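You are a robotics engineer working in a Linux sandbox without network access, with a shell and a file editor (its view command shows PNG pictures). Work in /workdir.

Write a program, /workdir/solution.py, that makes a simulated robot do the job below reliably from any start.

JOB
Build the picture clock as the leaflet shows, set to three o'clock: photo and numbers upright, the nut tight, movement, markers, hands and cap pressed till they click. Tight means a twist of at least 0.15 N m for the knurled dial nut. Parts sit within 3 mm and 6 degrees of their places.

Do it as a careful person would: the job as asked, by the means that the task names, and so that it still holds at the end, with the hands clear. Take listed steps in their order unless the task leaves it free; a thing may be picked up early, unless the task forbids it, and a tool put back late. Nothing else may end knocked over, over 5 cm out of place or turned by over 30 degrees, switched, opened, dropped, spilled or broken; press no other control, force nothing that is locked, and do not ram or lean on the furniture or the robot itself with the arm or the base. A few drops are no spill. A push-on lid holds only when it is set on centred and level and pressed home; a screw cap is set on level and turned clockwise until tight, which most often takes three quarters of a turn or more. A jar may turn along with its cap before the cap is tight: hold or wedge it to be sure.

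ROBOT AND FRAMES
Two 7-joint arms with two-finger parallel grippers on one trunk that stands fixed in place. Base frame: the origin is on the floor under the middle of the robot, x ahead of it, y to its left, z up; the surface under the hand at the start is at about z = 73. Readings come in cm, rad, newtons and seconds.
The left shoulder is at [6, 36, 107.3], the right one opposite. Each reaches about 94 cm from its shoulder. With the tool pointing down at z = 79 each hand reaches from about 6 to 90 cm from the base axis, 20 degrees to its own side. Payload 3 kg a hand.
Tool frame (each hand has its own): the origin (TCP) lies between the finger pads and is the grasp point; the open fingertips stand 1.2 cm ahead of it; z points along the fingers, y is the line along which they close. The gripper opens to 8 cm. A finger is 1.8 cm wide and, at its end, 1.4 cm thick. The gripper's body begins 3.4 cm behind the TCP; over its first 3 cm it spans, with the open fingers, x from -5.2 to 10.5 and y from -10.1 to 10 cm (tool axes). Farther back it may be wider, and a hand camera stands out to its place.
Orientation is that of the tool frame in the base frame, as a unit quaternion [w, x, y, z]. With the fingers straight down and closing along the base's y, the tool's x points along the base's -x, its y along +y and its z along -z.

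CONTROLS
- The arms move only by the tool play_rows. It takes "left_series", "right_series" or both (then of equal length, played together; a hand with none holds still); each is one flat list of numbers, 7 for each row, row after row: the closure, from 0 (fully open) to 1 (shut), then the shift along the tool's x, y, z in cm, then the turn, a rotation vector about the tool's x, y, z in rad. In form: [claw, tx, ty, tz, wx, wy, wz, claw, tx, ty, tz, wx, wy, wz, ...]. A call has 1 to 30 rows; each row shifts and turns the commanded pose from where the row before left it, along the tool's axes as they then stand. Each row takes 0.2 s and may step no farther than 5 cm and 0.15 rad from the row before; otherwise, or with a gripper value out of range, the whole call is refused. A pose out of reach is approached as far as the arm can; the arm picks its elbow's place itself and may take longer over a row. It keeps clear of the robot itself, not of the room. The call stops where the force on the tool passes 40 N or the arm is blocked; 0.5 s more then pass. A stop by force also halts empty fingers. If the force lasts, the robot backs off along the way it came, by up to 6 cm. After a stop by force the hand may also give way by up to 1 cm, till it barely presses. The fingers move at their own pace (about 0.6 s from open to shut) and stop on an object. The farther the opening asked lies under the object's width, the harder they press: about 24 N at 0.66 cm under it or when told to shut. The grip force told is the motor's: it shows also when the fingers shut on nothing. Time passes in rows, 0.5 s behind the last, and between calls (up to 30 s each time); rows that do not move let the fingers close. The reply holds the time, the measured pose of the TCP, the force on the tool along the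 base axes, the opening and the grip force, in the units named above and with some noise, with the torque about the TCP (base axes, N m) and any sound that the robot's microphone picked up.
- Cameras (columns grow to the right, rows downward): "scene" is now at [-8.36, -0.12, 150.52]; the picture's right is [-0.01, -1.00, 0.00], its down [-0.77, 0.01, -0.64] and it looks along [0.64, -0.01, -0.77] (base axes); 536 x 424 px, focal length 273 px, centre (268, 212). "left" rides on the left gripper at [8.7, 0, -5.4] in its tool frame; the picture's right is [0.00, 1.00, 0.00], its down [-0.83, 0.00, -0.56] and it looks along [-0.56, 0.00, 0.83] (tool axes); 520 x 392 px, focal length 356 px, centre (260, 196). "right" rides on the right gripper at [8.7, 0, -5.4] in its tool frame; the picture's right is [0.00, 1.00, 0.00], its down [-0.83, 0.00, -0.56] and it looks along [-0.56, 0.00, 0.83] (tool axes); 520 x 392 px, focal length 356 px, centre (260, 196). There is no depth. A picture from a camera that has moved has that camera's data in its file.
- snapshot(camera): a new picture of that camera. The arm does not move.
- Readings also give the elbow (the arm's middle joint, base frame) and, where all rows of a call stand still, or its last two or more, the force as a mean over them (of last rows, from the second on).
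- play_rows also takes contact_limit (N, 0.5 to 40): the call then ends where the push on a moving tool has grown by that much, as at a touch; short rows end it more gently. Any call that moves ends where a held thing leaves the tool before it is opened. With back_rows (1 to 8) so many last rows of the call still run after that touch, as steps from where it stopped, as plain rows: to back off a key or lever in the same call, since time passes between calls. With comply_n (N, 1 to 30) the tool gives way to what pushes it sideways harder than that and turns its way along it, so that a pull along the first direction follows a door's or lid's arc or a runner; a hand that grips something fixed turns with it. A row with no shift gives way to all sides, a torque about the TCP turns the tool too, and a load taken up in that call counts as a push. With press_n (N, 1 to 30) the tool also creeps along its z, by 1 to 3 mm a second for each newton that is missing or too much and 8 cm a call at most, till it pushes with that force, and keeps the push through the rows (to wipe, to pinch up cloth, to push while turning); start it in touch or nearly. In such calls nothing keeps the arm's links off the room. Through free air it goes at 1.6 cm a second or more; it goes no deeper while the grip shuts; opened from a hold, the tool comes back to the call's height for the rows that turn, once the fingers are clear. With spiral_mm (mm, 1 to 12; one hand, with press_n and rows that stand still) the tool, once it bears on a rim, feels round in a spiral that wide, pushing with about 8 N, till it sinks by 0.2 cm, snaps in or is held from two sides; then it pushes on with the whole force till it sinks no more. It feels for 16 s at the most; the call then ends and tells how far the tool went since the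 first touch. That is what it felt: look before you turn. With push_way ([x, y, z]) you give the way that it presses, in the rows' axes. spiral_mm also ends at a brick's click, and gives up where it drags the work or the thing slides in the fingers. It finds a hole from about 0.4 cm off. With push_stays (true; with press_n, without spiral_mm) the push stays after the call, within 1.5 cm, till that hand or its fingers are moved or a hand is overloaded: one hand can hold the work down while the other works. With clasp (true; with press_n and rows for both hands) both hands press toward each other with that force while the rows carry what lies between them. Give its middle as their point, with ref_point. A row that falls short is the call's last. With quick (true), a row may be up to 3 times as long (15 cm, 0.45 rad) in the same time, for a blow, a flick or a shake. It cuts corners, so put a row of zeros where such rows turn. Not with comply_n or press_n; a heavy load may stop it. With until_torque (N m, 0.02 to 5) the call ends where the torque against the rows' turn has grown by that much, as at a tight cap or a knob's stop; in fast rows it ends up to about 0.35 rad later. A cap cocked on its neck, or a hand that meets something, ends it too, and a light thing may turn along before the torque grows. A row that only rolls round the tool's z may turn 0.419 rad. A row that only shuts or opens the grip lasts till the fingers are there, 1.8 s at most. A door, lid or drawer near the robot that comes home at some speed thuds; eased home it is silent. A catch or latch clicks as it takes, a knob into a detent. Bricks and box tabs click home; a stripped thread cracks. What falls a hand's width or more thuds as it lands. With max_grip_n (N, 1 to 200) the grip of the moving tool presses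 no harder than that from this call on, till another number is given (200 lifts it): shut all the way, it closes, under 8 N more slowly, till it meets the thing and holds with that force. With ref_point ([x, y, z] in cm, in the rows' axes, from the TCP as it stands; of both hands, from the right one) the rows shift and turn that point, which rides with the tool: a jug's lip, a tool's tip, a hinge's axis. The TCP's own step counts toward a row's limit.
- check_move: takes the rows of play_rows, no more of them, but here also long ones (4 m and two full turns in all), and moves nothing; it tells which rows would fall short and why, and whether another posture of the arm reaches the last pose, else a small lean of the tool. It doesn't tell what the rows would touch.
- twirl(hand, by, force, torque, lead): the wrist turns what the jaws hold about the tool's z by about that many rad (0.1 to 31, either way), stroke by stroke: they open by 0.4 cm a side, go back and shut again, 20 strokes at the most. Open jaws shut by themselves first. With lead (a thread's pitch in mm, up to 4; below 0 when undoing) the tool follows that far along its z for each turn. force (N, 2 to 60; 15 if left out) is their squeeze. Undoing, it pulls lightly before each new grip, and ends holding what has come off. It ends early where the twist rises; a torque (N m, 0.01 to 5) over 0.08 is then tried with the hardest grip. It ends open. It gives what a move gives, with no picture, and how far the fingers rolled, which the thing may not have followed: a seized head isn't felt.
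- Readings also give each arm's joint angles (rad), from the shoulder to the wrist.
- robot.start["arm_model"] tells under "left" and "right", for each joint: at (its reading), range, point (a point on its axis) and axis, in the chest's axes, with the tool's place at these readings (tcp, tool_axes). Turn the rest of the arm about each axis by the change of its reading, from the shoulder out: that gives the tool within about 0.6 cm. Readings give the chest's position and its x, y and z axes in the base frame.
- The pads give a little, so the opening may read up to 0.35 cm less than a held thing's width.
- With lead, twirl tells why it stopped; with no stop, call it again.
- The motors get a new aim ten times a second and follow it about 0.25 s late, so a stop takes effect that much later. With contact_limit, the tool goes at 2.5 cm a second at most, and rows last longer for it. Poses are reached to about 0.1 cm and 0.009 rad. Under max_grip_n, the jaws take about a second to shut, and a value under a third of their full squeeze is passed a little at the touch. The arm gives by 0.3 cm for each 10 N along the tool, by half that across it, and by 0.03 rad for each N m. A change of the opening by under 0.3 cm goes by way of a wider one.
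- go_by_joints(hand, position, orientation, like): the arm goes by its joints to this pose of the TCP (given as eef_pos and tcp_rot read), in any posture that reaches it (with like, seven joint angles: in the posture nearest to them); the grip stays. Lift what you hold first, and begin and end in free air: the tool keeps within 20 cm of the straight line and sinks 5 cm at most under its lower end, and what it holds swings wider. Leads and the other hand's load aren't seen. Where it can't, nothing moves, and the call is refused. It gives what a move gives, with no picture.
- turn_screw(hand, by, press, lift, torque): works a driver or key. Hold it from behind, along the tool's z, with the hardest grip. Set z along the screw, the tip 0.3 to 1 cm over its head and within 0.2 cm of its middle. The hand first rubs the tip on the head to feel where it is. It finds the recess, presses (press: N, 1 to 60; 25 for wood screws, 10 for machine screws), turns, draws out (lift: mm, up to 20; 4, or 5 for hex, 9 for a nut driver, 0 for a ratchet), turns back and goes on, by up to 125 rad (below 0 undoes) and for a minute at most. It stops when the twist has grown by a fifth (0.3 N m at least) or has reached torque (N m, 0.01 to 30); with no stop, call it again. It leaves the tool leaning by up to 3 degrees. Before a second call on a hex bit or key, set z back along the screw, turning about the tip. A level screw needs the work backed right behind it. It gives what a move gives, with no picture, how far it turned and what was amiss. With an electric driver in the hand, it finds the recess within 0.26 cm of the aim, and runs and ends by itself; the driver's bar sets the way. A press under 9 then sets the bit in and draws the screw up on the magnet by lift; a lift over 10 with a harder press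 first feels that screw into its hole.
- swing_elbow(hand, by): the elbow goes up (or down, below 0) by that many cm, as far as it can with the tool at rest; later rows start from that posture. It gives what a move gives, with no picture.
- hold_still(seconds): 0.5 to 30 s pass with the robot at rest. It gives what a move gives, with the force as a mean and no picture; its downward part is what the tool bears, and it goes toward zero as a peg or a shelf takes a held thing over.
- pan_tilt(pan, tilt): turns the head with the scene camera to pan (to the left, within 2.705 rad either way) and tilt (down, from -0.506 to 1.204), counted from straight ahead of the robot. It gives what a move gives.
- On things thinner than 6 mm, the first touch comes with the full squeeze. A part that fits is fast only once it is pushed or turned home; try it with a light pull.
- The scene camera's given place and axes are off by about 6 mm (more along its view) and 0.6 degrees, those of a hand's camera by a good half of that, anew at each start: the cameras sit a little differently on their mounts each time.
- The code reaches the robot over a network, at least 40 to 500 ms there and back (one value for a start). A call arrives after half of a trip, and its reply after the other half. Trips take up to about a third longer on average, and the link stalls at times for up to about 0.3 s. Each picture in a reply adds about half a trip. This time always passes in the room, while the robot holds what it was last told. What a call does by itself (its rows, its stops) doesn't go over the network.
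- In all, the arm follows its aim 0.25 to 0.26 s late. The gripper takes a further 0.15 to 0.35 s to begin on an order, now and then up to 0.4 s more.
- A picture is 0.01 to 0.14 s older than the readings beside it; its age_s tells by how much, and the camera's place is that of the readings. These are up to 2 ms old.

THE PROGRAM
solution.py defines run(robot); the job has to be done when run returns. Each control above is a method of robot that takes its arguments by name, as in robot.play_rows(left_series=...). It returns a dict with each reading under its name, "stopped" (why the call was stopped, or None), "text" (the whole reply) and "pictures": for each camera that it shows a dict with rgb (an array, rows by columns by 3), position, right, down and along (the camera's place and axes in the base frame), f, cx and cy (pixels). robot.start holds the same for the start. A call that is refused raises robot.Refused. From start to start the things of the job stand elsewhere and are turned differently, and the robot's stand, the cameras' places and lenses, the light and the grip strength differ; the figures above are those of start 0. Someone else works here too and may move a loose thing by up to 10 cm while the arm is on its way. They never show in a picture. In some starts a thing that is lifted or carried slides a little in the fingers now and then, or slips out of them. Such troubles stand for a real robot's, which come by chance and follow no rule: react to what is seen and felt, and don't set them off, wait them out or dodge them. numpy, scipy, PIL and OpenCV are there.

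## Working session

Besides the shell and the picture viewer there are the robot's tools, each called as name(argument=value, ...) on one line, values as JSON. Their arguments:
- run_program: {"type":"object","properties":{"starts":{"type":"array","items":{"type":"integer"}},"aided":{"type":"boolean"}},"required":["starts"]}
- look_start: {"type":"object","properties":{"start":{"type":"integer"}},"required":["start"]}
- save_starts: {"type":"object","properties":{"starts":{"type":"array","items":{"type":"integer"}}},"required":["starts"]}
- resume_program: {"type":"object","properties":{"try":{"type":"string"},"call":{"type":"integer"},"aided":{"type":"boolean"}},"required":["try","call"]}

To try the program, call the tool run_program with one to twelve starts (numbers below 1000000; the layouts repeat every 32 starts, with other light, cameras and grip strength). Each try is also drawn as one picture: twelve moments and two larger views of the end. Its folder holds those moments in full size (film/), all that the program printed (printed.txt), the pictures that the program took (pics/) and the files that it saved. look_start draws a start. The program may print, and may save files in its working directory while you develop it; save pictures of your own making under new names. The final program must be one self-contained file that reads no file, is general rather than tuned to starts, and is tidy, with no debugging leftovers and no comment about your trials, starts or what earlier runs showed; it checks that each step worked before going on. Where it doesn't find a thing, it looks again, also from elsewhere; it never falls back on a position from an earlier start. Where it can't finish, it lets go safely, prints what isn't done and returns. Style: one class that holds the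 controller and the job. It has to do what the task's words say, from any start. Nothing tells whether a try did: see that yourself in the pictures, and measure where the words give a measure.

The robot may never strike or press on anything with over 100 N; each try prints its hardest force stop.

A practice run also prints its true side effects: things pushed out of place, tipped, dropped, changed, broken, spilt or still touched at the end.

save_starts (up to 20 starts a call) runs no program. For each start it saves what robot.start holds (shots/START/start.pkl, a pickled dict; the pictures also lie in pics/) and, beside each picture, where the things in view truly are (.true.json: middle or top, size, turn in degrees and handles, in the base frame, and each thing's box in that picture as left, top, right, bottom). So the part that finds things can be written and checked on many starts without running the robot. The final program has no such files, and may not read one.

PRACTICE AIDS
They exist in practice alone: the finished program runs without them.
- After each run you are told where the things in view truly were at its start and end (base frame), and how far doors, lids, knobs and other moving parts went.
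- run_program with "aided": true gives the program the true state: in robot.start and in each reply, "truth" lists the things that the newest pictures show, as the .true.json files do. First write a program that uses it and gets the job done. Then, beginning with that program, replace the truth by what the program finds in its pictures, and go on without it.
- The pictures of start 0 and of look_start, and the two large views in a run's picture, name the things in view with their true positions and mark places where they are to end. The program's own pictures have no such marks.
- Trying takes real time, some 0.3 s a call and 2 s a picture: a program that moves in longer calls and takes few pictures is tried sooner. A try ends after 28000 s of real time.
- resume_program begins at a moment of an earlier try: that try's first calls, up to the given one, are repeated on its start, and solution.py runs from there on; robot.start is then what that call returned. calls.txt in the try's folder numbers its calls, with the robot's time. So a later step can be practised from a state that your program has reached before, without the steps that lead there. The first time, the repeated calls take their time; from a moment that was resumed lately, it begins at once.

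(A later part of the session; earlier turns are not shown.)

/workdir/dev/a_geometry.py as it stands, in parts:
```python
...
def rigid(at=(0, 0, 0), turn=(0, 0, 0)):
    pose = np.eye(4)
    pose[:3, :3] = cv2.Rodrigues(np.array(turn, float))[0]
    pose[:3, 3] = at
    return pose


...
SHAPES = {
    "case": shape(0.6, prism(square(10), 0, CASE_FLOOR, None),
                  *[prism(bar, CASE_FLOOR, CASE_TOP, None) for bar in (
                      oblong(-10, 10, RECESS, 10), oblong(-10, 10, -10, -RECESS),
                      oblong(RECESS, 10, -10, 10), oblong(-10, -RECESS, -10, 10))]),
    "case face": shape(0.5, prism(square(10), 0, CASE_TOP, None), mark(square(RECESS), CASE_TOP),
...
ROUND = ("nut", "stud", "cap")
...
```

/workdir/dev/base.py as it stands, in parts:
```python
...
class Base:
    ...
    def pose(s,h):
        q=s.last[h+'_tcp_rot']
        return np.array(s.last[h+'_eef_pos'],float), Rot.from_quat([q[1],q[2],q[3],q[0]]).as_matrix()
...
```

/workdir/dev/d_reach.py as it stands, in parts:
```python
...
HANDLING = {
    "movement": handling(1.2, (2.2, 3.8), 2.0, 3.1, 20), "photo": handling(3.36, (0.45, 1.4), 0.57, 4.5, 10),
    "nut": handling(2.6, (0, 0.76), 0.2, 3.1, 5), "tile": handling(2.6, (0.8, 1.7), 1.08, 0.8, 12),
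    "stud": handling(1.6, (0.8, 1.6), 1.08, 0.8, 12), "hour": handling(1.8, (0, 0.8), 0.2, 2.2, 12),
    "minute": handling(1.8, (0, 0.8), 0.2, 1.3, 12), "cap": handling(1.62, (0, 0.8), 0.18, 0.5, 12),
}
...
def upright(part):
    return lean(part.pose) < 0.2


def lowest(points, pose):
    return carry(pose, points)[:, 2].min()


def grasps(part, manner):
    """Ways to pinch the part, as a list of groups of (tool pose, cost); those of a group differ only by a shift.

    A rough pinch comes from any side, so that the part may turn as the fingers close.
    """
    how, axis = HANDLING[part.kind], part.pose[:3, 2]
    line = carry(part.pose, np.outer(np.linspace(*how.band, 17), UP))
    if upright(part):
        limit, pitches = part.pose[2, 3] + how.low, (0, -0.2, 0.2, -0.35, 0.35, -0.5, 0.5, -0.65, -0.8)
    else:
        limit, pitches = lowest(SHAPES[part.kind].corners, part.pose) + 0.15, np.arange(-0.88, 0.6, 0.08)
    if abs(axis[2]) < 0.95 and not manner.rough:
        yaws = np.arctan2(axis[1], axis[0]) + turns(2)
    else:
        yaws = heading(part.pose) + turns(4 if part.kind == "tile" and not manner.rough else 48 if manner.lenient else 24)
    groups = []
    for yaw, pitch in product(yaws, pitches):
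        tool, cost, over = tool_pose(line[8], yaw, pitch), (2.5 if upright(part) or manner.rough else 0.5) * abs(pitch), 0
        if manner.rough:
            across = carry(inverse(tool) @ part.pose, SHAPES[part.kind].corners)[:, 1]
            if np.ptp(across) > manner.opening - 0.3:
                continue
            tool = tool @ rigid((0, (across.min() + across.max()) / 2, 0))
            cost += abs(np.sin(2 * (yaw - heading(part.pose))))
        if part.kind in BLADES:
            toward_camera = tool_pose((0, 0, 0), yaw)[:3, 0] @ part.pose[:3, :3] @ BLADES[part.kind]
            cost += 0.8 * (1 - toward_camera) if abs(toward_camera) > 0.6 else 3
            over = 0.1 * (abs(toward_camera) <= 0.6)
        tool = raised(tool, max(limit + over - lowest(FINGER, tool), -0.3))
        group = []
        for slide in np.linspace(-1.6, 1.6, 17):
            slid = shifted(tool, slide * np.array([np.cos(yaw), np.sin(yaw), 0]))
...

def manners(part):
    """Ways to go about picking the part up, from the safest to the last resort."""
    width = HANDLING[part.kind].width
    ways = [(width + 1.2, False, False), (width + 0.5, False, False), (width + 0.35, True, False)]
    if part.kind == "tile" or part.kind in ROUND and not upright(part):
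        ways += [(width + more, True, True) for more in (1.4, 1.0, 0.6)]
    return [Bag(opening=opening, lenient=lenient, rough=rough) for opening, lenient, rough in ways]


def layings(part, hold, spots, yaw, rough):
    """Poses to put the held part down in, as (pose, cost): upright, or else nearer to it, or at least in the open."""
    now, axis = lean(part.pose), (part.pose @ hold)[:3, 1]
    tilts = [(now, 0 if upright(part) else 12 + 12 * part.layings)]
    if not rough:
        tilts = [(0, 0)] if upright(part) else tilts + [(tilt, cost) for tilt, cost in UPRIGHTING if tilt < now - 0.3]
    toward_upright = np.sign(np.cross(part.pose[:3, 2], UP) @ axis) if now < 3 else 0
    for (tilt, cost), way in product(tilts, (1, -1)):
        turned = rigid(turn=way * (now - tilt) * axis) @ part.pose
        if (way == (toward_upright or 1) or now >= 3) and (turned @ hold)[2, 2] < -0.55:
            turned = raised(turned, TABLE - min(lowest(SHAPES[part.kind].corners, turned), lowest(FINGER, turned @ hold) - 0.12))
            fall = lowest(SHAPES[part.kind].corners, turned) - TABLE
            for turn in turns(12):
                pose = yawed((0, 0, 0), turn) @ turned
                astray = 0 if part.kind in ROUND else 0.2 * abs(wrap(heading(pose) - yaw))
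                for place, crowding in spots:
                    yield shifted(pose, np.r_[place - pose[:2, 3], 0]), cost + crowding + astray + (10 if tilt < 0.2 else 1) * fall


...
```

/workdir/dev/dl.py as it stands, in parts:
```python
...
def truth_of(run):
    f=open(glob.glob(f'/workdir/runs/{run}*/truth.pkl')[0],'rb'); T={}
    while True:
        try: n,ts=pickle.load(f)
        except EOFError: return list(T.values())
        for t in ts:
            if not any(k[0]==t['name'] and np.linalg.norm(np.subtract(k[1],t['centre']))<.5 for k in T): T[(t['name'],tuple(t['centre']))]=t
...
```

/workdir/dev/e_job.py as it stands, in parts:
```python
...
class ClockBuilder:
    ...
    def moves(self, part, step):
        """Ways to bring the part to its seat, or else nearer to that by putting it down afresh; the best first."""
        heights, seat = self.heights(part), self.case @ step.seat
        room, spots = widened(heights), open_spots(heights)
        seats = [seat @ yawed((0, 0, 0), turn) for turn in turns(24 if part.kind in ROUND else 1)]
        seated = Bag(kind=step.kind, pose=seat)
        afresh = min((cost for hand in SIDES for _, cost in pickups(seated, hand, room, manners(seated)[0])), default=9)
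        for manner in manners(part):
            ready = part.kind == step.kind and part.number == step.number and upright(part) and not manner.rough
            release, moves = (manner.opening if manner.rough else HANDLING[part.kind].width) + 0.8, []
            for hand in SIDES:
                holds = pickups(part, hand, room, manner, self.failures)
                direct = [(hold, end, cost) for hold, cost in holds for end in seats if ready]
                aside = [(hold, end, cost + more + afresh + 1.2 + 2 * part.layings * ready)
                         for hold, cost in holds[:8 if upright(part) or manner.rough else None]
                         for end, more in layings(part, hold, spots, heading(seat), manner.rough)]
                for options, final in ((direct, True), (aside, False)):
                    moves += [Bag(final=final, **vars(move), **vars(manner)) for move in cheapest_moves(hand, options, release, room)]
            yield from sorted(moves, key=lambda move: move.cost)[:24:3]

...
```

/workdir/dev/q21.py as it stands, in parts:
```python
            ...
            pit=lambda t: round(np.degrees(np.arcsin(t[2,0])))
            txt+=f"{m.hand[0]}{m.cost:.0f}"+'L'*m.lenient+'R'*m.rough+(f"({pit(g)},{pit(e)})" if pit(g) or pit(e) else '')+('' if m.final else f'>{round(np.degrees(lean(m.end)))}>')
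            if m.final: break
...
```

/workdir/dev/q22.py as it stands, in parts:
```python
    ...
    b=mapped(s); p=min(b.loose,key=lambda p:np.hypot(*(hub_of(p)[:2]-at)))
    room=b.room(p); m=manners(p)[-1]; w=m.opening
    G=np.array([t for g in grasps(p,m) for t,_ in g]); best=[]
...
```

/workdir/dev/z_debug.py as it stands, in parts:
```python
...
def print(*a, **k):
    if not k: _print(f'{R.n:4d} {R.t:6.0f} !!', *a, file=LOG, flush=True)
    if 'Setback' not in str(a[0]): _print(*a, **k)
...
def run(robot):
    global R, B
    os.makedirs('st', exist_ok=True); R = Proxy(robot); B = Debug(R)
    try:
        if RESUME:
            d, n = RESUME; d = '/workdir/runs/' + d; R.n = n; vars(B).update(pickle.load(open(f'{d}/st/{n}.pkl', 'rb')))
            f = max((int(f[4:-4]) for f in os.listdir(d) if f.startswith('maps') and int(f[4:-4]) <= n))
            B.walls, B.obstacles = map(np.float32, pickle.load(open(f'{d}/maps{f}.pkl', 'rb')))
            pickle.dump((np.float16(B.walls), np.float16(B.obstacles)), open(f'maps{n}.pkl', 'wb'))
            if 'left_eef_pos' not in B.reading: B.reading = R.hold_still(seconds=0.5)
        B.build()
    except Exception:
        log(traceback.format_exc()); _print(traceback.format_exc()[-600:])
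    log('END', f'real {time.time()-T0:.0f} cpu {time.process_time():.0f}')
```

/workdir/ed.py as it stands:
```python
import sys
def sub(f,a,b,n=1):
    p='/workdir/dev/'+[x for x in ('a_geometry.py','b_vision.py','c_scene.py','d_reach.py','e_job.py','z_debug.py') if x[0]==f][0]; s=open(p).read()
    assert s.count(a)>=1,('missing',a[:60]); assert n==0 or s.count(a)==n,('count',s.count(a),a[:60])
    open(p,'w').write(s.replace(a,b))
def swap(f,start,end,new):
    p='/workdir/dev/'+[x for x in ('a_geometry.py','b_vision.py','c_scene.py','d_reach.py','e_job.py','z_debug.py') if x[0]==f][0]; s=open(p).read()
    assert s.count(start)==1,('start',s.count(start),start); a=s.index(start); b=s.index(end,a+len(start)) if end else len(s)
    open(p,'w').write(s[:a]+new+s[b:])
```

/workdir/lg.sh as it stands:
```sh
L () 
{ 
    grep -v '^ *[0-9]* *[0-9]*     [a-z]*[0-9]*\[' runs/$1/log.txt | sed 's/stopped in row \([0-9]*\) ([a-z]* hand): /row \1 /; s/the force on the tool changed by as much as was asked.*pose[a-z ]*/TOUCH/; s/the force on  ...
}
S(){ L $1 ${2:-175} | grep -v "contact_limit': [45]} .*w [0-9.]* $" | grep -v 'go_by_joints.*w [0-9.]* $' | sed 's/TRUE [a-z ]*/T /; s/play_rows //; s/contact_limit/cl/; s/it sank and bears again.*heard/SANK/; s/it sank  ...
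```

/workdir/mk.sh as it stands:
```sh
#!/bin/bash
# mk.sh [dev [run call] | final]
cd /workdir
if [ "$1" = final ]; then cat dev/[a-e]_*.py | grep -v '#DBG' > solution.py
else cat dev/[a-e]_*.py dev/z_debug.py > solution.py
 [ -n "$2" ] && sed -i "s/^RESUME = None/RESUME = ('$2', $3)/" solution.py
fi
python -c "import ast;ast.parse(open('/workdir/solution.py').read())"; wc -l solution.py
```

View /workdir/v/b.png

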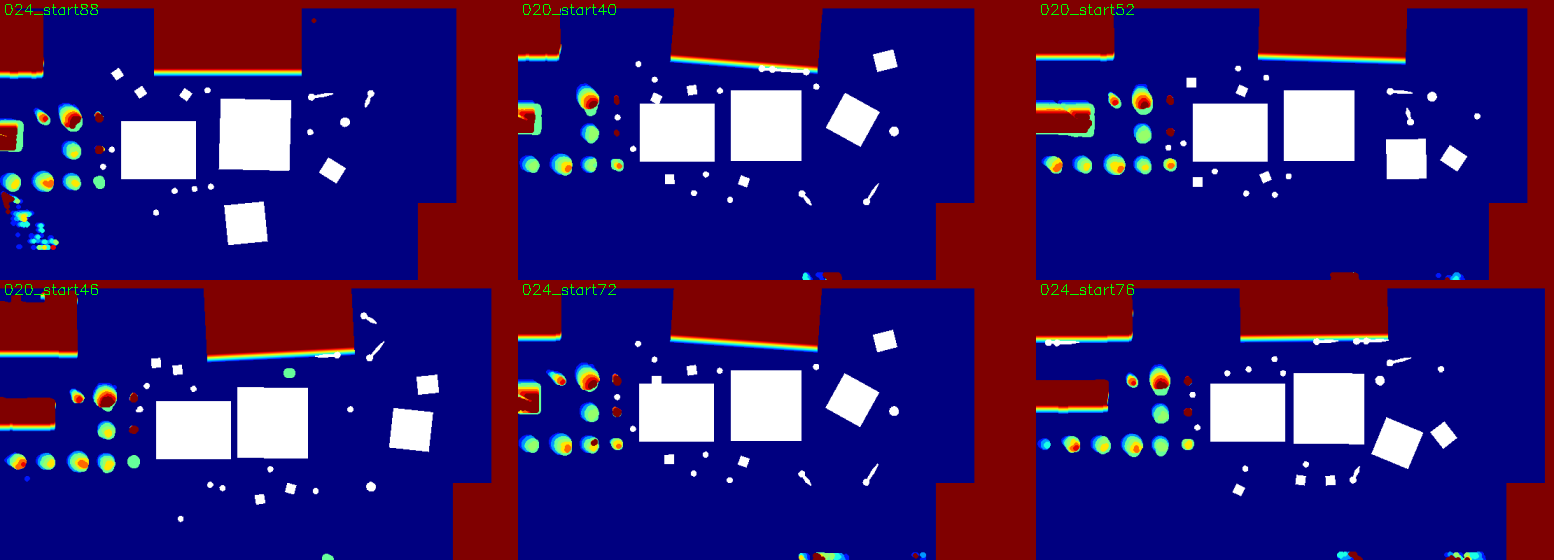

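```bash
cd /workdir; python - <<'E'
from ed import *
sub('d','''    A rough pinch comes from any side, so that the part may turn as the fingers close.
''','''    A rough pinch comes from any side, so that the part may turn as the fingers close. One that is
    set aside has the part by one finger, which sweeps it along the table toward the other.
''')
sub('d','''    if upright(part):
        limit, pitches = part.pose[2, 3] + how.low, (0, -0.2, 0.2, -0.35, 0.35, -0.5, 0.5, -0.65, -0.8)
    else:
        limit, pitches = lowest(SHAPES[part.kind].corners, part.pose) + 0.15, np.arange(-0.88, 0.6, 0.08)
''','''    limit = part.pose[2, 3] + how.low if upright(part) and not manner.aside else lowest(SHAPES[part.kind].corners, part.pose) + 0.15
    pitches = (0, -0.2, 0.2, -0.35, 0.35, -0.5, 0.5, 0.6, -0.65, -0.8) if upright(part) or manner.aside else np.arange(-0.88, 0.6, 0.08)
''')
sub('d','''            if np.ptp(across) > manner.opening - 0.3:
                continue
            tool = tool @ rigid((0, (across.min() + across.max()) / 2, 0))
''','''            spare = manner.opening - np.ptp(across)
            if spare < 0.3:
                continue
            tool = tool @ rigid((0, (across.min() + across.max() + manner.aside * (spare - 0.5)) / 2, 0))
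''')
swap('d','def manners(part):','def layings','''def manners(part):
    """Ways to go about picking the part up, from the safest to the last resort."""
    def manner(opening, lenient=True, rough=False, aside=0):
        return Bag(opening=opening, lenient=lenient, rough=rough, aside=aside)

    width = HANDLING[part.kind].width
    ways = [manner(width + 1.2, False), manner(width + 0.5, False), manner(width + 0.35)]
    if part.kind == "tile" or part.kind in ROUND and not upright(part):
        ways += [manner(width + more, rough=True) for more in (1.4, 1.0, 0.6)]
    if part.kind not in ("movement", "photo"):
        ways += [manner(opening, lenient, True, aside) for lenient in (False, True) for opening in (4.5, 6, 8) for aside in (1, -1)]
    return ways


''')
sub('e','''                aside = [(hold''','''                anew = [(hold''')
sub('e','''((direct, True), (aside, False))''','''((direct, True), (anew, False))''')
E
rm v/m*.pkl; sed -i "s/'R'\*m.rough+/'R'*m.rough+f'A{m.opening}'*abs(m.aside)+/" dev/q21.py
(timeout 570 python dev/q21.py 40 46 52 41 > v/o1.txt 2>&1 &  timeout 570 python dev/q21.py 56 54 49 47 > v/o2.txt 2>&1; wait); cat v/o1.txt v/o2.txt | cut -c1-420
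```

```text
40
   extra [('minute', 0, 84, -12, 0.36), ('minute', 0, 84, -7, 0.37), ('minute', 0, 84, -4, 0.37)]
   good 18 [0.5  0.54 0.56 0.58] err 0.2
40 50 movnt:r1(-11,-11) til3:l16LR>49>r1(-23,26)>0>r0 til12:l1(-11,-11) stu2:l3>0>r0 stu3:l6L(46,46) stu4:l3>0>r0 stu8:l2(-11,-11) capap:r2(-11,-11)
46
   extra [('minute', 0, 82, -26, 0.36)]
   good 18 [0.37 0.54 0.55 0.56] err 0.13
46 85 til3:l1>0>r0 stu1:l2>0>r0 stu7:l3(29,29) stu8:FAIL[67.  27.8 73.9] hound:FAIL[ 93.7 -36.   73.4]
52
   extra []
   good 18 [0.58 0.62 0.63 0.64] err 0.13
52 42 til3:l1>0>r0 til12:l2>0>r0 stu1:l4(29,29) stu2:r3(-29,-29) stu4:l4(-20,-20)>0>r0 stu6:l3RA8>0>r0
41
   extra [('minute', 0, 86, -14, 0.42), ('minute', 0, 85, -22, 0.38), ('minute', 0, 85, -25, 0.38), ('minute', 0, 86, -12, 0.4)]
   good 18 [0.53 0.56 0.6  0.6 ] err 0.11
41 29 til6:r3(-20,-20) til3:r3(-20,-20) til12:l2>0>r0 stu6:l3(29,29) hound:r6(-29,-29)
56
   extra []
   good 18 [0.6  0.62 0.64 0.64] err 0.12
56 56 til3:l2>0>r0 til12:l5(-29,-29)>0>r1 stu1:l2(-11,-11) stu2:l4(-29,-29) stu5:l4(29,29) stu8:l9(-32,48)>100>l3(-32,49)>9>l0
54
   BAD stud [70.0, 13.3, 73.8] 180 -> cap 0 0.05 0 0.62 0 
   extra []
   good 17 [0.5  0.63 0.64 0.65] err 0.11
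54 37 til6:l4(29,29)>0>r0 til3:l2(-5,44)>0>r0 stud 8:none hound:r13L(46,46)>0>r0
49
   extra []
   good 18 [0.51 0.57 0.57 0.58] err 0.12
49 43 movnt:r1(20,20) photo:r2>0>r0 til3:l14LR(-5,-5)>49>r2(-23,26)>0>r0 stu1:l3(29,29) hound:r8L(-29,-29)
47
   extra [('hour', 0, 89, 54, 0.39), ('minute', 0, 89, 52, 0.4), ('minute', 0, 89, 63, 0.36)]
   good 18 [0.51 0.52 0.55 0.56] err 0.11
47 37 til6:r2(20,20) til3:l7LR(-11,-11)>0>r0 stu1:l5(-29,-29)>0>r0 stu2:r3(-29,-29) stu3:l3>0>r0
```

```bash
cd /workdir; sed -i 's/m=manners(p)\[-1\]/m=manners(p)[int(sys.argv[2]) if len(sys.argv)>2 else 2]/' dev/q22.py; timeout 500 python dev/q22.py "[(46,(67,27.8)),(46,(93.7,-36))]"; python - <<'E'
exec(open('/workdir/dev/dl.py').read())
print([ (t['name'],t['centre'],t.get('tilt'),t.get('yaw')) for t in truth_of('020_start46') if 'stud' in t['name'] or 'rack' in t['name'] or 'hand' in t['name'] or 'leaflet' in t['name']])
E
```

```text
46 stud [67.01 27.77 73.9 ] 63 -1.08 best slack,twist,finger,body,wrist ('left', -1.08, 0.8, array([ -5.91,  -2.78,   9.7 ,   0.76, -11.06]))
46 hour [ 93.66 -36.03  73.4 ] 0 -2.11 best slack,twist,finger,body,wrist ('right', -2.24, 0.8, array([ 1.95,  0.07, -0.12, 15.29, -6.69]))
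[('round hour stud', [66.8, 28.0, 73.7], 62, -135.0), ('round hour stud', [49.8, -9.4, 73.8], 0, 33.0), ('round hour stud', [73.6, 25.9, 73.8], 0, 169.0), ('round hour stud', [72.7, 12.5, 73.8], 0, -17.0), ('short hour hand', [92.8, -37.5, 73.4], 0, -120.0), ('long minute hand', [83.6, -39.5, 73.4], 0, -131.0), ('marker rack', [61.0, 12.5, 73.8], 0, -90.0), ('picture clock leaflet', [90.9, -11.7, 86.3], 0, -86.0), ('round hour stud', [43.6, -22.4, 73.8], 0, -43.0), ('round hour stud', [45.4, 7.8, 73.8], 0, -88.0), ('round hour stud', [44.5, 4.3, 73.8], 0, 162.0), ('round hour stud', [35.6, 16.2, 73.8], 0, -160.0)]
```

View /workdir/v/a.png

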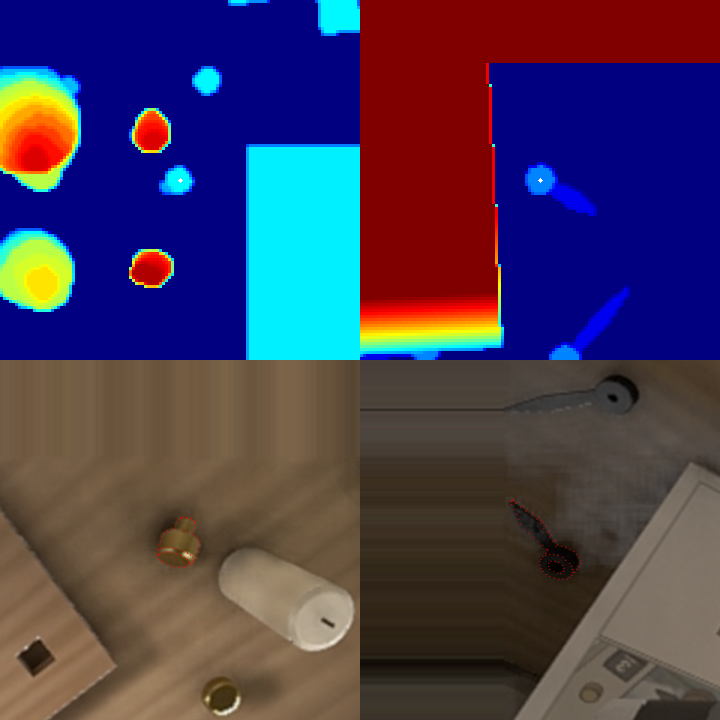

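```bash
cd /workdir; sed -i "s/log('END', f'real/import resource; log('END', resource.getrusage(0).ru_maxrss >> 10, 'MB', f'real/" dev/z_debug.py; ./mk.sh dev; free -m; df -h /workdir | tail -1
```

```text
1818 solution.py
               total        used        free      shared  buff/cache   available
Mem:            3987         369        3475          13         368        3618
Swap:              0           0           0
/dev/vda        252G  3.1G   79G   4% /
```

run_program(starts=[70,71,92,94,95,104,67], aided=true)

```text
start 70: the program ran to its end; ended at 1497 s after 798 calls; force stops 0; side effects: none; picture: runs/027_start70/film.png
truly, at the start (base frame, cm): square clock case middle [66.4, -13.5, 74.8], turned -91.0 degrees; lake photo dial middle [39.9, -18.3, 73.7], turned 70.0 degrees; clock movement middle [68.4, -33.7, 76.1], turned 171.0 degrees; knurled dial nut middle [81.2, -27.4, 73.4], turned -101.0 degrees; number three tile middle [44.3, 12.3, 73.8], turned -62.0 degrees; number six tile middle [47.2, 3.3, 73.8], turned -93.0 degrees; number nine tile middle [75.0, 2.3, 73.8], turned -101.0 degrees; round hour stud middle [73.7, 18.1, 73.8], turned -120.0 degrees; round hour stud middle [77.8, 11.1, 73.8], turned 73.0 degrees; round hour stud middle [70.6, 3.0, 73.8], turned -155.0 degrees; round hour stud middle [73.0, 12.1, 73.8], turned 32.0 degrees; short hour hand middle [82.0, -34.5, 73.4], turned 92.0 degrees; long minute hand middle [57.8, -43.0, 73.4], turned -178.0 degrees; domed center cap middle [73.9, -49.0, 73.6], turned 139.0 degrees; short candle middle [61.0, 29.5, 77.4], turned -90.0 degrees; short candle middle [70.0, 29.5, 77.4], turned -90.0 degrees
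truly, at the end (base frame, cm): square clock case middle [65.4, -14.3, 74.8], turned -93.0 degrees; lake photo dial middle [64.2, -14.3, 76.0], turned -93.0 degrees; knurled dial nut middle [64.1, -14.3, 77.1], turned -99.0 degrees; number twelve tile middle [71.9, -14.6, 76.7], turned -94.0 degrees; number three tile middle [63.8, -22.0, 76.7], turned -92.0 degrees; number six tile middle [56.3, -13.9, 76.7], turned -91.0 degrees; number nine tile middle [64.5, -6.5, 76.7], turned -93.0 degrees; round hour stud middle [72.1, -10.1, 76.7], turned 89.0 degrees; round hour stud middle [59.3, -21.8, 76.7], turned 82.0 degrees; round hour stud middle [56.5, -9.4, 76.7], turned -50.0 degrees; round hour stud middle [68.3, -22.2, 76.7], turned -40.0 degrees; round hour stud middle [71.7, -19.1, 76.7], turned 27.0 degrees; round hour stud middle [56.1, -18.4, 76.7], turned 164.0 degrees; round hour stud middle [69.0, -6.7, 76.7], turned -121.0 degrees; round hour stud middle [60.0, -6.3, 76.7], turned 0.0 degrees; short hour hand middle [64.1, -15.9, 78.0], turned -93.0 degrees
The clock is built and set to three o'clock.

start 71: the program ran to its end; ended at 1800 s after 973 calls; force stops 0; side effects: none; picture: runs/027_start71/film.png
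truly, at the start (base frame, cm): square clock case middle [70.3, -15.8, 74.8], turned -92.0 degrees; lake photo dial middle [41.8, -37.1, 73.7], turned 89.0 degrees; clock movement middle [69.2, -51.4, 76.1], turned -135.0 degrees; knurled dial nut middle [50.7, -26.5, 73.4], turned -66.0 degrees; number twelve tile middle [50.0, 14.0, 73.8], turned -10.0 degrees; number three tile middle [77.9, 23.7, 73.8], turned -111.0 degrees; number six tile middle [65.2, -1.7, 73.8], turned -54.0 degrees; number nine tile middle [51.5, -10.4, 73.8], turned 54.0 degrees; round hour stud middle [84.2, 16.3, 73.8], turned -23.0 degrees; round hour stud middle [78.6, 18.5, 73.8], turned -129.0 degrees; round hour stud middle [47.2, 4.5, 73.8], turned -23.0 degrees; round hour stud middle [47.9, -15.9, 73.8], turned 146.0 degrees; round hour stud middle [76.2, 17.3, 73.8], turned -89.0 degrees; round hour stud middle [64.4, 25.5, 73.8], turned -89.0 degrees; round hour stud middle [78.0, 12.9, 73.8], turned -116.0 degrees; short hour hand middle [79.2, -55.0, 73.4], turned 128.0 degrees
truly, at the end (base frame, cm): square clock case middle [69.7, -16.2, 74.8], turned -94.0 degrees; lake photo dial middle [68.4, -16.1, 76.0], turned -94.0 degrees; knurled dial nut middle [68.4, -16.1, 77.1], turned -52.0 degrees; number twelve tile middle [76.2, -16.7, 76.7], turned -94.0 degrees; number three tile middle [67.8, -23.9, 76.7], turned -94.0 degrees; number six tile middle [60.6, -15.6, 76.7], turned -95.0 degrees; number nine tile middle [69.0, -8.4, 76.7], turned -95.0 degrees; round hour stud middle [76.5, -12.2, 76.7], turned -38.0 degrees; round hour stud middle [75.9, -21.2, 76.7], turned -41.0 degrees; round hour stud middle [63.4, -23.6, 76.7], turned 92.0 degrees; round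 hour stud middle [60.9, -11.1, 76.7], turned 45.0 degrees; round hour stud middle [73.5, -8.7, 76.7], turned 141.0 degrees; round hour stud middle [64.5, -8.0, 76.7], turned -29.0 degrees; round hour stud middle [72.3, -24.2, 76.7], turned -141.0 degrees; round hour stud middle [60.3, -20.1, 76.7], turned 150.0 degrees; short hour hand middle [68.3, -17.8, 78.0], turned -95.0 degrees
The clock is built and set to three o'clock.

start 92: the program ran to its end; ended at 1753 s after 914 calls; force stops 0; side effects: none; picture: runs/027_start92/film.png
truly, at the start (base frame, cm): square clock case middle [68.5, -22.4, 74.8], turned -90.0 degrees; lake photo dial middle [61.8, -40.8, 73.7], turned 175.0 degrees; clock movement middle [51.5, -60.0, 76.1], turned 138.0 degrees; knurled dial nut middle [45.8, -48.8, 73.4], turned 162.0 degrees; number three tile middle [84.3, 13.4, 73.8], turned 13.0 degrees; number six tile middle [79.6, -0.6, 73.8], turned 117.0 degrees; number nine tile middle [82.9, -8.5, 73.8], turned 168.0 degrees; round hour stud middle [69.3, -9.9, 73.8], turned 86.0 degrees; round hour stud middle [54.4, -16.0, 73.8], turned 125.0 degrees; round hour stud middle [79.4, 14.3, 73.8], turned 62.0 degrees; round hour stud middle [61.9, 18.7, 73.8], turned 126.0 degrees; round hour stud middle [77.8, 4.5, 73.8], turned 115.0 degrees; short hour hand middle [71.4, -67.0, 73.4], turned 79.0 degrees; long minute hand middle [74.6, -44.0, 73.4], turned -53.0 degrees; domed center cap middle [75.3, -58.3, 73.6], turned 46.0 degrees; short candle middle [66.0, 19.5, 77.4], turned -90.0 degrees
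truly, at the end (base frame, cm): square clock case middle [68.1, -23.0, 74.8], turned -93.0 degrees; lake photo dial middle [66.8, -23.0, 76.0], turned -93.0 degrees; knurled dial nut middle [66.8, -23.0, 77.1], turned 137.0 degrees; number twelve tile middle [74.6, -23.4, 76.7], turned -94.0 degrees; number three tile middle [66.4, -30.8, 76.7], turned -94.0 degrees; number six tile middle [59.0, -22.6, 76.7], turned -95.0 degrees; number nine tile middle [67.2, -15.2, 76.7], turned -95.0 degrees; round hour stud middle [62.7, -15.0, 76.7], turned 22.0 degrees; round hour stud middle [61.9, -30.5, 76.7], turned 93.0 degrees; round hour stud middle [74.8, -18.9, 76.7], turned 136.0 degrees; round hour stud middle [71.7, -15.4, 76.7], turned 14.0 degrees; round hour stud middle [58.8, -27.1, 76.7], turned 152.0 degrees; round hour stud middle [70.9, -31.0, 76.7], turned 75.0 degrees; round hour stud middle [59.3, -18.1, 76.7], turned 23.0 degrees; short hour hand middle [66.7, -24.6, 78.0], turned -92.0 degrees; long minute hand middle [69.5, -23.1, 78.9], turned -92.0 degrees
The clock is built and set to three o'clock.

start 94: the program ran to its end; ended at 938 s after 396 calls; force stops 0; side effects: none; picture: runs/027_start94/film.png
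truly, at the start (base frame, cm): square clock case middle [69.3, -8.0, 74.8], turned -90.0 degrees; lake photo dial middle [68.1, -27.7, 73.7], turned -10.0 degrees; clock movement middle [59.9, -43.9, 76.1], turned 39.0 degrees; knurled dial nut middle [51.2, -9.6, 73.4], turned 7.0 degrees; number twelve tile middle [70.4, 35.3, 73.8], turned -88.0 degrees; number three tile middle [44.5, 19.8, 73.8], turned -175.0 degrees; number six tile middle [48.4, 4.4, 73.8], turned 103.0 degrees; number nine tile middle [79.6, 17.0, 73.8], turned -163.0 degrees; round hour stud middle [83.1, 12.3, 73.8], turned 99.0 degrees; round hour stud middle [61.6, 30.9, 73.8], turned 39.0 degrees; round hour stud middle [78.7, 5.0, 73.8], turned -121.0 degrees; round hour stud middle [83.4, 8.1, 73.8], turned -148.0 degrees; round hour stud middle [79.6, -25.9, 73.8], turned -81.0 degrees; short hour hand middle [84.8, -50.2, 73.4], turned -68.0 degrees; long minute hand middle [43.1, -24.0, 73.4], turned -103.0 degrees; domed center cap middle [82.9, -42.1, 73.6], turned -81.0 degrees
truly, at the end (base frame, cm): square clock case middle [68.9, -8.2, 74.8], turned -91.0 degrees; lake photo dial middle [67.5, -8.2, 76.0], turned -91.0 degrees; clock movement middle [66.9, -8.2, 76.7], turned -91.0 degrees; knurled dial nut middle [67.6, -8.2, 77.1], turned -112.0 degrees; number three tile middle [67.5, -16.0, 76.7], turned -91.0 degrees; number six tile middle [59.8, -8.1, 76.7], turned -92.0 degrees; number nine tile middle [67.7, -0.4, 76.7], turned -91.0 degrees; round hour stud middle [46.6, 11.7, 73.8], turned 77.0 degrees; round hour stud middle [78.7, 5.0, 73.8], turned -121.0 degrees; round hour stud middle [83.4, 8.1, 73.8], turned -148.0 degrees; round hour stud middle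 [79.6, -25.9, 73.8], turned -81.0 degrees; short hour hand middle [84.8, -50.2, 73.4], turned -68.0 degrees; long minute hand middle [43.1, -24.0, 73.4], turned -103.0 degrees; domed center cap middle [82.9, -42.1, 73.6], turned -81.0 degrees; candle cup middle [57.0, 34.5, 74.7], turned -90.0 degrees; round foot middle [57.0, 42.5, 73.9], turned -90.0 degrees
Gave up on tile 12: its part is not to be found within reach. Not done: tile 12, stud 1, stud 2, stud 3, stud 4, stud 5, stud 6, stud 7, stud 8, hour hand, minute hand, cap.

start 95: the program ran to its end; ended at 1189 s after 674 calls; force stops 0; side effects: none; picture: runs/027_start95/film.png
truly, at the start (base frame, cm): square clock case middle [64.3, -3.0, 74.8], turned -90.0 degrees; lake photo dial middle [39.8, -11.7, 73.7], turned 148.0 degrees; clock movement middle [74.1, -24.8, 76.1], turned 8.0 degrees; knurled dial nut middle [65.5, -44.9, 73.4], turned -57.0 degrees; number twelve tile middle [76.8, 28.2, 73.8], turned 159.0 degrees; number three tile middle [85.0, 21.7, 73.8], turned 144.0 degrees; number six tile middle [40.4, 10.8, 73.8], turned 124.0 degrees; number nine tile middle [47.5, 13.4, 73.8], turned 96.0 degrees; round hour stud middle [76.7, 32.9, 73.8], turned -55.0 degrees; round hour stud middle [72.6, 14.0, 73.8], turned 150.0 degrees; round hour stud middle [71.9, 24.1, 73.8], turned 23.0 degrees; round hour stud middle [39.2, 20.0, 73.8], turned -83.0 degrees; round hour stud middle [62.6, 9.3, 73.8], turned -157.0 degrees; round hour stud middle [46.6, 31.8, 73.8], turned 33.0 degrees; round hour stud middle [78.1, 14.3, 73.8], turned -11.0 degrees; short hour hand middle [56.7, -41.8, 73.4], turned -87.0 degrees
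truly, at the end (base frame, cm): square clock case middle [63.5, -2.9, 74.8], turned -93.0 degrees; lake photo dial middle [62.2, -2.9, 76.0], turned -93.0 degrees; clock movement middle [61.5, -2.8, 76.7], turned -93.0 degrees; knurled dial nut middle [62.2, -2.8, 77.1], turned -39.0 degrees; number twelve tile middle [70.0, -3.3, 76.7], turned -93.0 degrees; number three tile middle [61.8, -10.6, 76.7], turned -93.0 degrees; number six tile middle [54.4, -2.4, 76.7], turned -93.0 degrees; number nine tile middle [62.7, 4.9, 76.7], turned -93.0 degrees; round hour stud middle [54.2, -6.9, 76.7], turned -148.0 degrees; round hour stud middle [57.3, -10.4, 76.7], turned -177.0 degrees; round hour stud middle [70.3, 1.2, 76.7], turned 10.0 degrees; round hour stud middle [66.3, -10.9, 76.7], turned -85.0 degrees; round hour stud middle [69.7, -7.8, 76.7], turned -60.0 degrees; round hour stud middle [67.2, 4.7, 76.7], turned 27.0 degrees; short hour hand middle [62.1, -4.5, 78.0], turned -93.0 degrees; long minute hand middle [64.9, -3.0, 78.9], turned -93.0 degrees
The clock is built and set to three o'clock.

start 104: the program ran to its end; ended at 1454 s after 694 calls; force stops 0; side effects: none; picture: runs/027_start104/film.png
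truly, at the start (base frame, cm): square clock case middle [69.3, -3.0, 74.8], turned -90.0 degrees; lake photo dial middle [69.6, -27.7, 73.7], turned -29.0 degrees; clock movement middle [86.4, -36.9, 76.1], turned -166.0 degrees; knurled dial nut middle [66.4, -39.6, 73.4], turned -76.0 degrees; number twelve tile middle [52.1, 3.4, 73.8], turned 160.0 degrees; number three tile middle [75.6, 28.5, 73.9], turned -113.0 degrees; number six tile middle [52.7, 24.6, 73.8], turned -88.0 degrees; number nine tile middle [78.1, 18.2, 73.8], turned 99.0 degrees; round hour stud middle [77.9, 10.2, 73.8], turned -93.0 degrees; round hour stud middle [81.1, 28.9, 73.8], turned 25.0 degrees; round hour stud middle [61.3, 35.1, 73.8], turned 54.0 degrees; round hour stud middle [54.0, 14.3, 73.8], turned -91.0 degrees; round hour stud middle [85.5, 33.5, 73.8], turned 127.0 degrees; round hour stud middle [70.3, 39.5, 73.8], turned -150.0 degrees; short hour hand middle [47.2, -14.2, 73.4], turned -142.0 degrees; long minute hand middle [48.4, -33.1, 73.4], turned -123.0 degrees
truly, at the end (base frame, cm): square clock case middle [68.7, -3.1, 74.8], turned -91.0 degrees; lake photo dial middle [67.5, -3.1, 76.0], turned -91.0 degrees; clock movement middle [66.7, -3.1, 76.7], turned -91.0 degrees; knurled dial nut middle [67.4, -3.1, 77.1], turned -64.0 degrees; number twelve tile middle [75.2, -3.2, 76.7], turned -92.0 degrees; number three tile middle [67.3, -10.9, 76.7], turned -91.0 degrees; number six tile middle [59.6, -2.9, 76.7], turned -93.0 degrees; round hour stud middle [62.8, -10.8, 76.7], turned -22.0 degrees; round hour stud middle [71.8, -11.0, 76.7], turned -50.0 degrees; round hour stud middle [75.3, 1.3, 76.7], turned 10.0 degrees; round hour stud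 middle [59.6, -7.4, 76.7], turned 112.0 degrees; round hour stud middle [75.2, -7.7, 76.7], turned 82.0 degrees; short hour hand middle [47.2, -14.2, 73.4], turned -142.0 degrees; long minute hand middle [48.4, -33.1, 73.4], turned -123.0 degrees; domed center cap middle [79.1, -17.3, 73.6], turned 150.0 degrees; candle cup middle [57.0, 39.5, 74.7], turned -90.0 degrees
Gave up on stud 8: its part is not to be found within reach. Not done: stud 8, hour hand, minute hand, cap.

start 67: the program ran to its end; ended at 1163 s after 643 calls; force stops 0; side effects: none; picture: runs/027_start67/film.png
truly, at the start (base frame, cm): square clock case middle [70.4, -17.1, 74.8], turned -91.0 degrees; lake photo dial middle [83.6, -53.0, 73.7], turned -45.0 degrees; clock movement middle [55.3, -34.9, 76.1], turned 75.0 degrees; knurled dial nut middle [62.5, -32.2, 73.4], turned 5.0 degrees; number twelve tile middle [63.1, 20.3, 73.8], turned -25.0 degrees; number three tile middle [45.8, 16.7, 73.8], turned -132.0 degrees; number six tile middle [51.9, -15.9, 73.8], turned 88.0 degrees; number nine tile middle [53.5, -8.2, 73.8], turned 65.0 degrees; round hour stud middle [82.1, 2.3, 73.8], turned 62.0 degrees; round hour stud middle [60.4, 15.6, 74.7], turned 1.0 degrees; round hour stud middle [61.8, -6.0, 73.8], turned 145.0 degrees; round hour stud middle [81.2, -4.2, 73.8], turned 177.0 degrees; round hour stud middle [76.0, 9.1, 73.8], turned -68.0 degrees; short hour hand middle [68.6, -46.2, 73.4], turned -6.0 degrees; long minute hand middle [76.5, -40.3, 73.4], turned 87.0 degrees; short candle middle [66.0, 24.5, 77.4], turned -90.0 degrees
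truly, at the end (base frame, cm): square clock case middle [70.2, -17.4, 74.8], turned -89.0 degrees; lake photo dial middle [68.9, -17.5, 76.0], turned -89.0 degrees; clock movement middle [68.2, -17.5, 76.7], turned -89.0 degrees; knurled dial nut middle [68.9, -17.5, 77.1], turned -47.0 degrees; number twelve tile middle [76.7, -17.4, 76.7], turned -90.0 degrees; number three tile middle [69.0, -25.3, 76.7], turned -90.0 degrees; number six tile middle [61.1, -17.5, 76.7], turned -90.0 degrees; number nine tile middle [68.8, -9.7, 76.7], turned -89.0 degrees; round hour stud middle [61.1, -22.0, 76.7], turned 56.0 degrees; round hour stud middle [73.5, -25.2, 76.7], turned 104.0 degrees; round hour stud middle [61.0, -13.0, 76.7], turned 29.0 degrees; round hour stud middle [64.5, -25.3, 76.7], turned 35.0 degrees; round hour stud middle [76.7, -21.9, 76.7], turned -166.0 degrees; round hour stud middle [73.3, -9.6, 76.7], turned -109.0 degrees; short hour hand middle [68.6, -46.2, 73.4], turned -6.0 degrees; long minute hand middle [76.5, -40.3, 73.4], turned 87.0 degrees
Gave up on stud 8: its part is not to be found within reach. Not done: stud 8, hour hand, minute hand, cap.
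```

```bash
cd /workdir; for r in runs/027*; do echo == $r; grep "Setback\|SURVEY\|END\|Gave" $r/log.txt | cut -c1-130; done
```

```text
== runs/027_start104
   0      0 SURVEY
 609   1244 SURVEY
 692   1427 !! Gave up on stud 8: its part is not to be found within reach. Not done: stud 8, hour hand, minute hand, cap.
 694   1454 END 263 MB real 1612 cpu 309
== runs/027_start67
   0      0 SURVEY
 567   1039 SURVEY
 641   1157 !! Gave up on stud 8: its part is not to be found within reach. Not done: stud 8, hour hand, minute hand, cap.
 643   1163 END 263 MB real 1344 cpu 170
== runs/027_start70
   0      0 SURVEY
  76    131 !! Setback: the part is not where it was
 304    671 SURVEY
 798   1496 END 264 MB real 1660 cpu 189
== runs/027_start71
   0      0 SURVEY
 205    492 !! Setback: the part is not where it was
 256    575 !! Setback: the part slipped out of the fingers
 306    668 SURVEY
 449    913 !! Setback: the part slipped out of the fingers
 973   1800 END 266 MB real 1894 cpu 208
== runs/027_start92
   0      0 SURVEY
 135    268 !! Setback: the fingers did not get the part
 159    310 !! Setback: the hand can't reach the seat with the part as it is held
 585   1196 !! Setback: the hand can't reach the seat with the part as it is held
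 611   1239 !! Setback: the hand can't reach the seat with the part as it is held
 758   1487 !! Setback: the hand can't reach the seat with the part as it is held
 788   1539 !! Setback: the hand can't reach the seat with the part as it is held
 818   1588 !! Setback: the hand can't reach the seat with the part as it is held
 844   1634 !! Setback: the hand can't reach the seat with the part as it is held
 874   1683 !! Setback: the hand can't reach the seat with the part as it is held
 914   1753 END 264 MB real 1826 cpu 161
== runs/027_start94
   0      0 SURVEY
 313    729 SURVEY
 394    909 !! Gave up on tile 12: its part is not to be found within reach. Not done: tile 12, stud 1, stud 2, stud 3, stud 4, st
 396    938 END 263 MB real 1075 cpu 203
== runs/027_start95
   0      0 SURVEY
 366    736 !! Setback: the hand can't reach the seat with the part as it is held
 674   1189 END 264 MB real 1379 cpu 124
```

```bash
cd /workdir; . lg.sh; F(){ S $1 ${3:-170} | sed -n "/$2/,\$p" | grep -v "go_by_joints\|fits \|calib"; }; echo 94; F 027_start94 'STEP tile 12' | head -40; echo; echo 67; F 027_start67 'STEP stud 8' | head -40;  grep -A22 "^ *[0-9]* *[0-9]*   case.*rack" runs/027_start67/log.txt | cut -c1-100 | grep "rack\|stud\|cap"
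```

```text
94
 278    640 STEP tile 12 real 722 cpu 68
 278    640   search [79.  -8.6]
 284    670     new [] gone []
 284    670   search [32.4 44.2]
 295    693     new [] gone []
 295    693   search [32.4 -5. ]
 303    709     new [] gone []
 303    709   search [32.4 14.4]
 313    729     new [] gone []
 313    729 SURVEY
 357    805   case [67.54 -8.18 h-90.6 l0.0] rack [65.99 17.50 73.00 h-90.0 l0.0] cpu 40
 357    805   search [ 78.6 -11. ]
 365    848     new [] gone []
 365    848   search [32.4 44.2]
 376    873     new [] gone []
 376    873   search [32.4  2.4]
 384    890     new [] gone []
 384    890   search [32.4 23.4]
 394    909     new [] gone []
 394    909 !! Gave up on tile 12: its part is not to be found within reach. Not done: tile 12, stud 1, stud 2, stud 3, stud 4, stud 5, stud 6, stud 7, stud 8, hour hand,
 396    938 END 263 MB real 1075 cpu 203

67
 519    950 STEP stud 8 real 1098 cpu 103
 520    950   choose cap[50.82 -58.72 h1.1 l0.0] m0.57 right aside cost 1.3 open 2.8 [50.82 -58.72 74.38 y16 p-0] -> [44.00 -0.00 74.38 y46 p-0]
 524    960   inspect True cap[50.83 -58.68 h1.1 l0.0] m0.69 d[0.01 0.04 0.  ] r[0. 0. 0.] T [50.9, -58.6, 73.6] y175.0 t0
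 525    962 STEP stud 8 real 1109 cpu 105
 529    972   choose cap[61.83 -6.12 h1.2 l0.0] m0.53 left aside cost 3.2 open 2.8 [61.82 -5.72 74.53 y-89 p-11] -> [43.99 0.40 74.53 y-89 p-11]
 533    979   inspect True cap[61.91 -5.99 h1.2 l0.0] m0.71 d[0.09 0.13 0.  ] r[0. 0. 0.] T [61.9, -5.9, 73.8] y146.0 t180
 534    981 STEP stud 8 real 1127 cpu 108
 534    981   search [ 74.  -66.6]
 543    998     new [] gone []
 543    998   search [ 90.6 -66.6]
 549   1004     new [] gone []
 549   1004   search [ 34.2 -62.2]
 559   1026     new [] gone []
 559   1026   search [ 80.2 -16.8]
 567   1039     new [] gone []
 567   1039 SURVEY
 611   1077   case [68.85 -17.47 h-89.5 l0.0] rack [66.00 7.51 73.00 h-90.0 l0.0] cpu 51
 611   1077   search [ 73.8 -66.6]
 619   1120     new [] gone []
 619   1120   search [ 90.4 -66.4]
 625   1126     new [] gone []
 625   1126   search [ 34. -62.]
 633   1144     new [] gone []
 633   1144   search [ 80.  -19.8]
 641   1157     new [] gone ['minute[74.62 -17.72 75.70 h179.4 l0.0] m0.41']
 641   1157 !! Gave up on stud 8: its part is not to be found within reach. Not done: stud 8, hour hand, minute hand, cap.
 643   1163 END 263 MB real 1344 cpu 170
  71    111   case [69.04 -17.13 73.00 h-90.6 l0.0] rack [66.00 7.51 73.00 h-90.0 l0.0] cpu 47
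  71    111     stud[81.21 -4.27 73.00 h-1.0 l0.0] m0.61
  71    111     stud[82.17 2.28 73.00 h2.7 l0.0] m0.58
  71    111     stud[76.04 9.11 73.00 h-1.7 l0.0] m0.54
  71    111     cap[50.82 -58.72 73.00 h1.1 l0.0] m0.57
  71    111     cap[61.83 -6.12 73.00 h1.2 l0.0] m0.53
  71    111     stud[51.28 7.67 73.00 h0.2 l0.0] m0.65
  71    111     stud[45.80 -3.89 73.00 h-0.5 l0.0] m0.61
  71    111     stud[60.38 15.60 73.80 h2.1 l0.0] m0.54
  71    111     stud[46.94 1.99 73.00 h2.4 l0.0] m0.61
 611   1077   case [68.85 -17.47 73.00 h-89.5 l0.0] rack [66.00 7.51 73.00 h-90.0 l0.0] cpu 51
 611   1077     cap[50.83 -58.68 73.00 h1.1 l0.0] m0.69
 611   1077     cap[61.91 -5.99 73.00 h1.2 l0.0] m0.71
 641   1157 !! Gave up on stud 8: its part is not to be found within reach. Not done: stud 8, hour h
```

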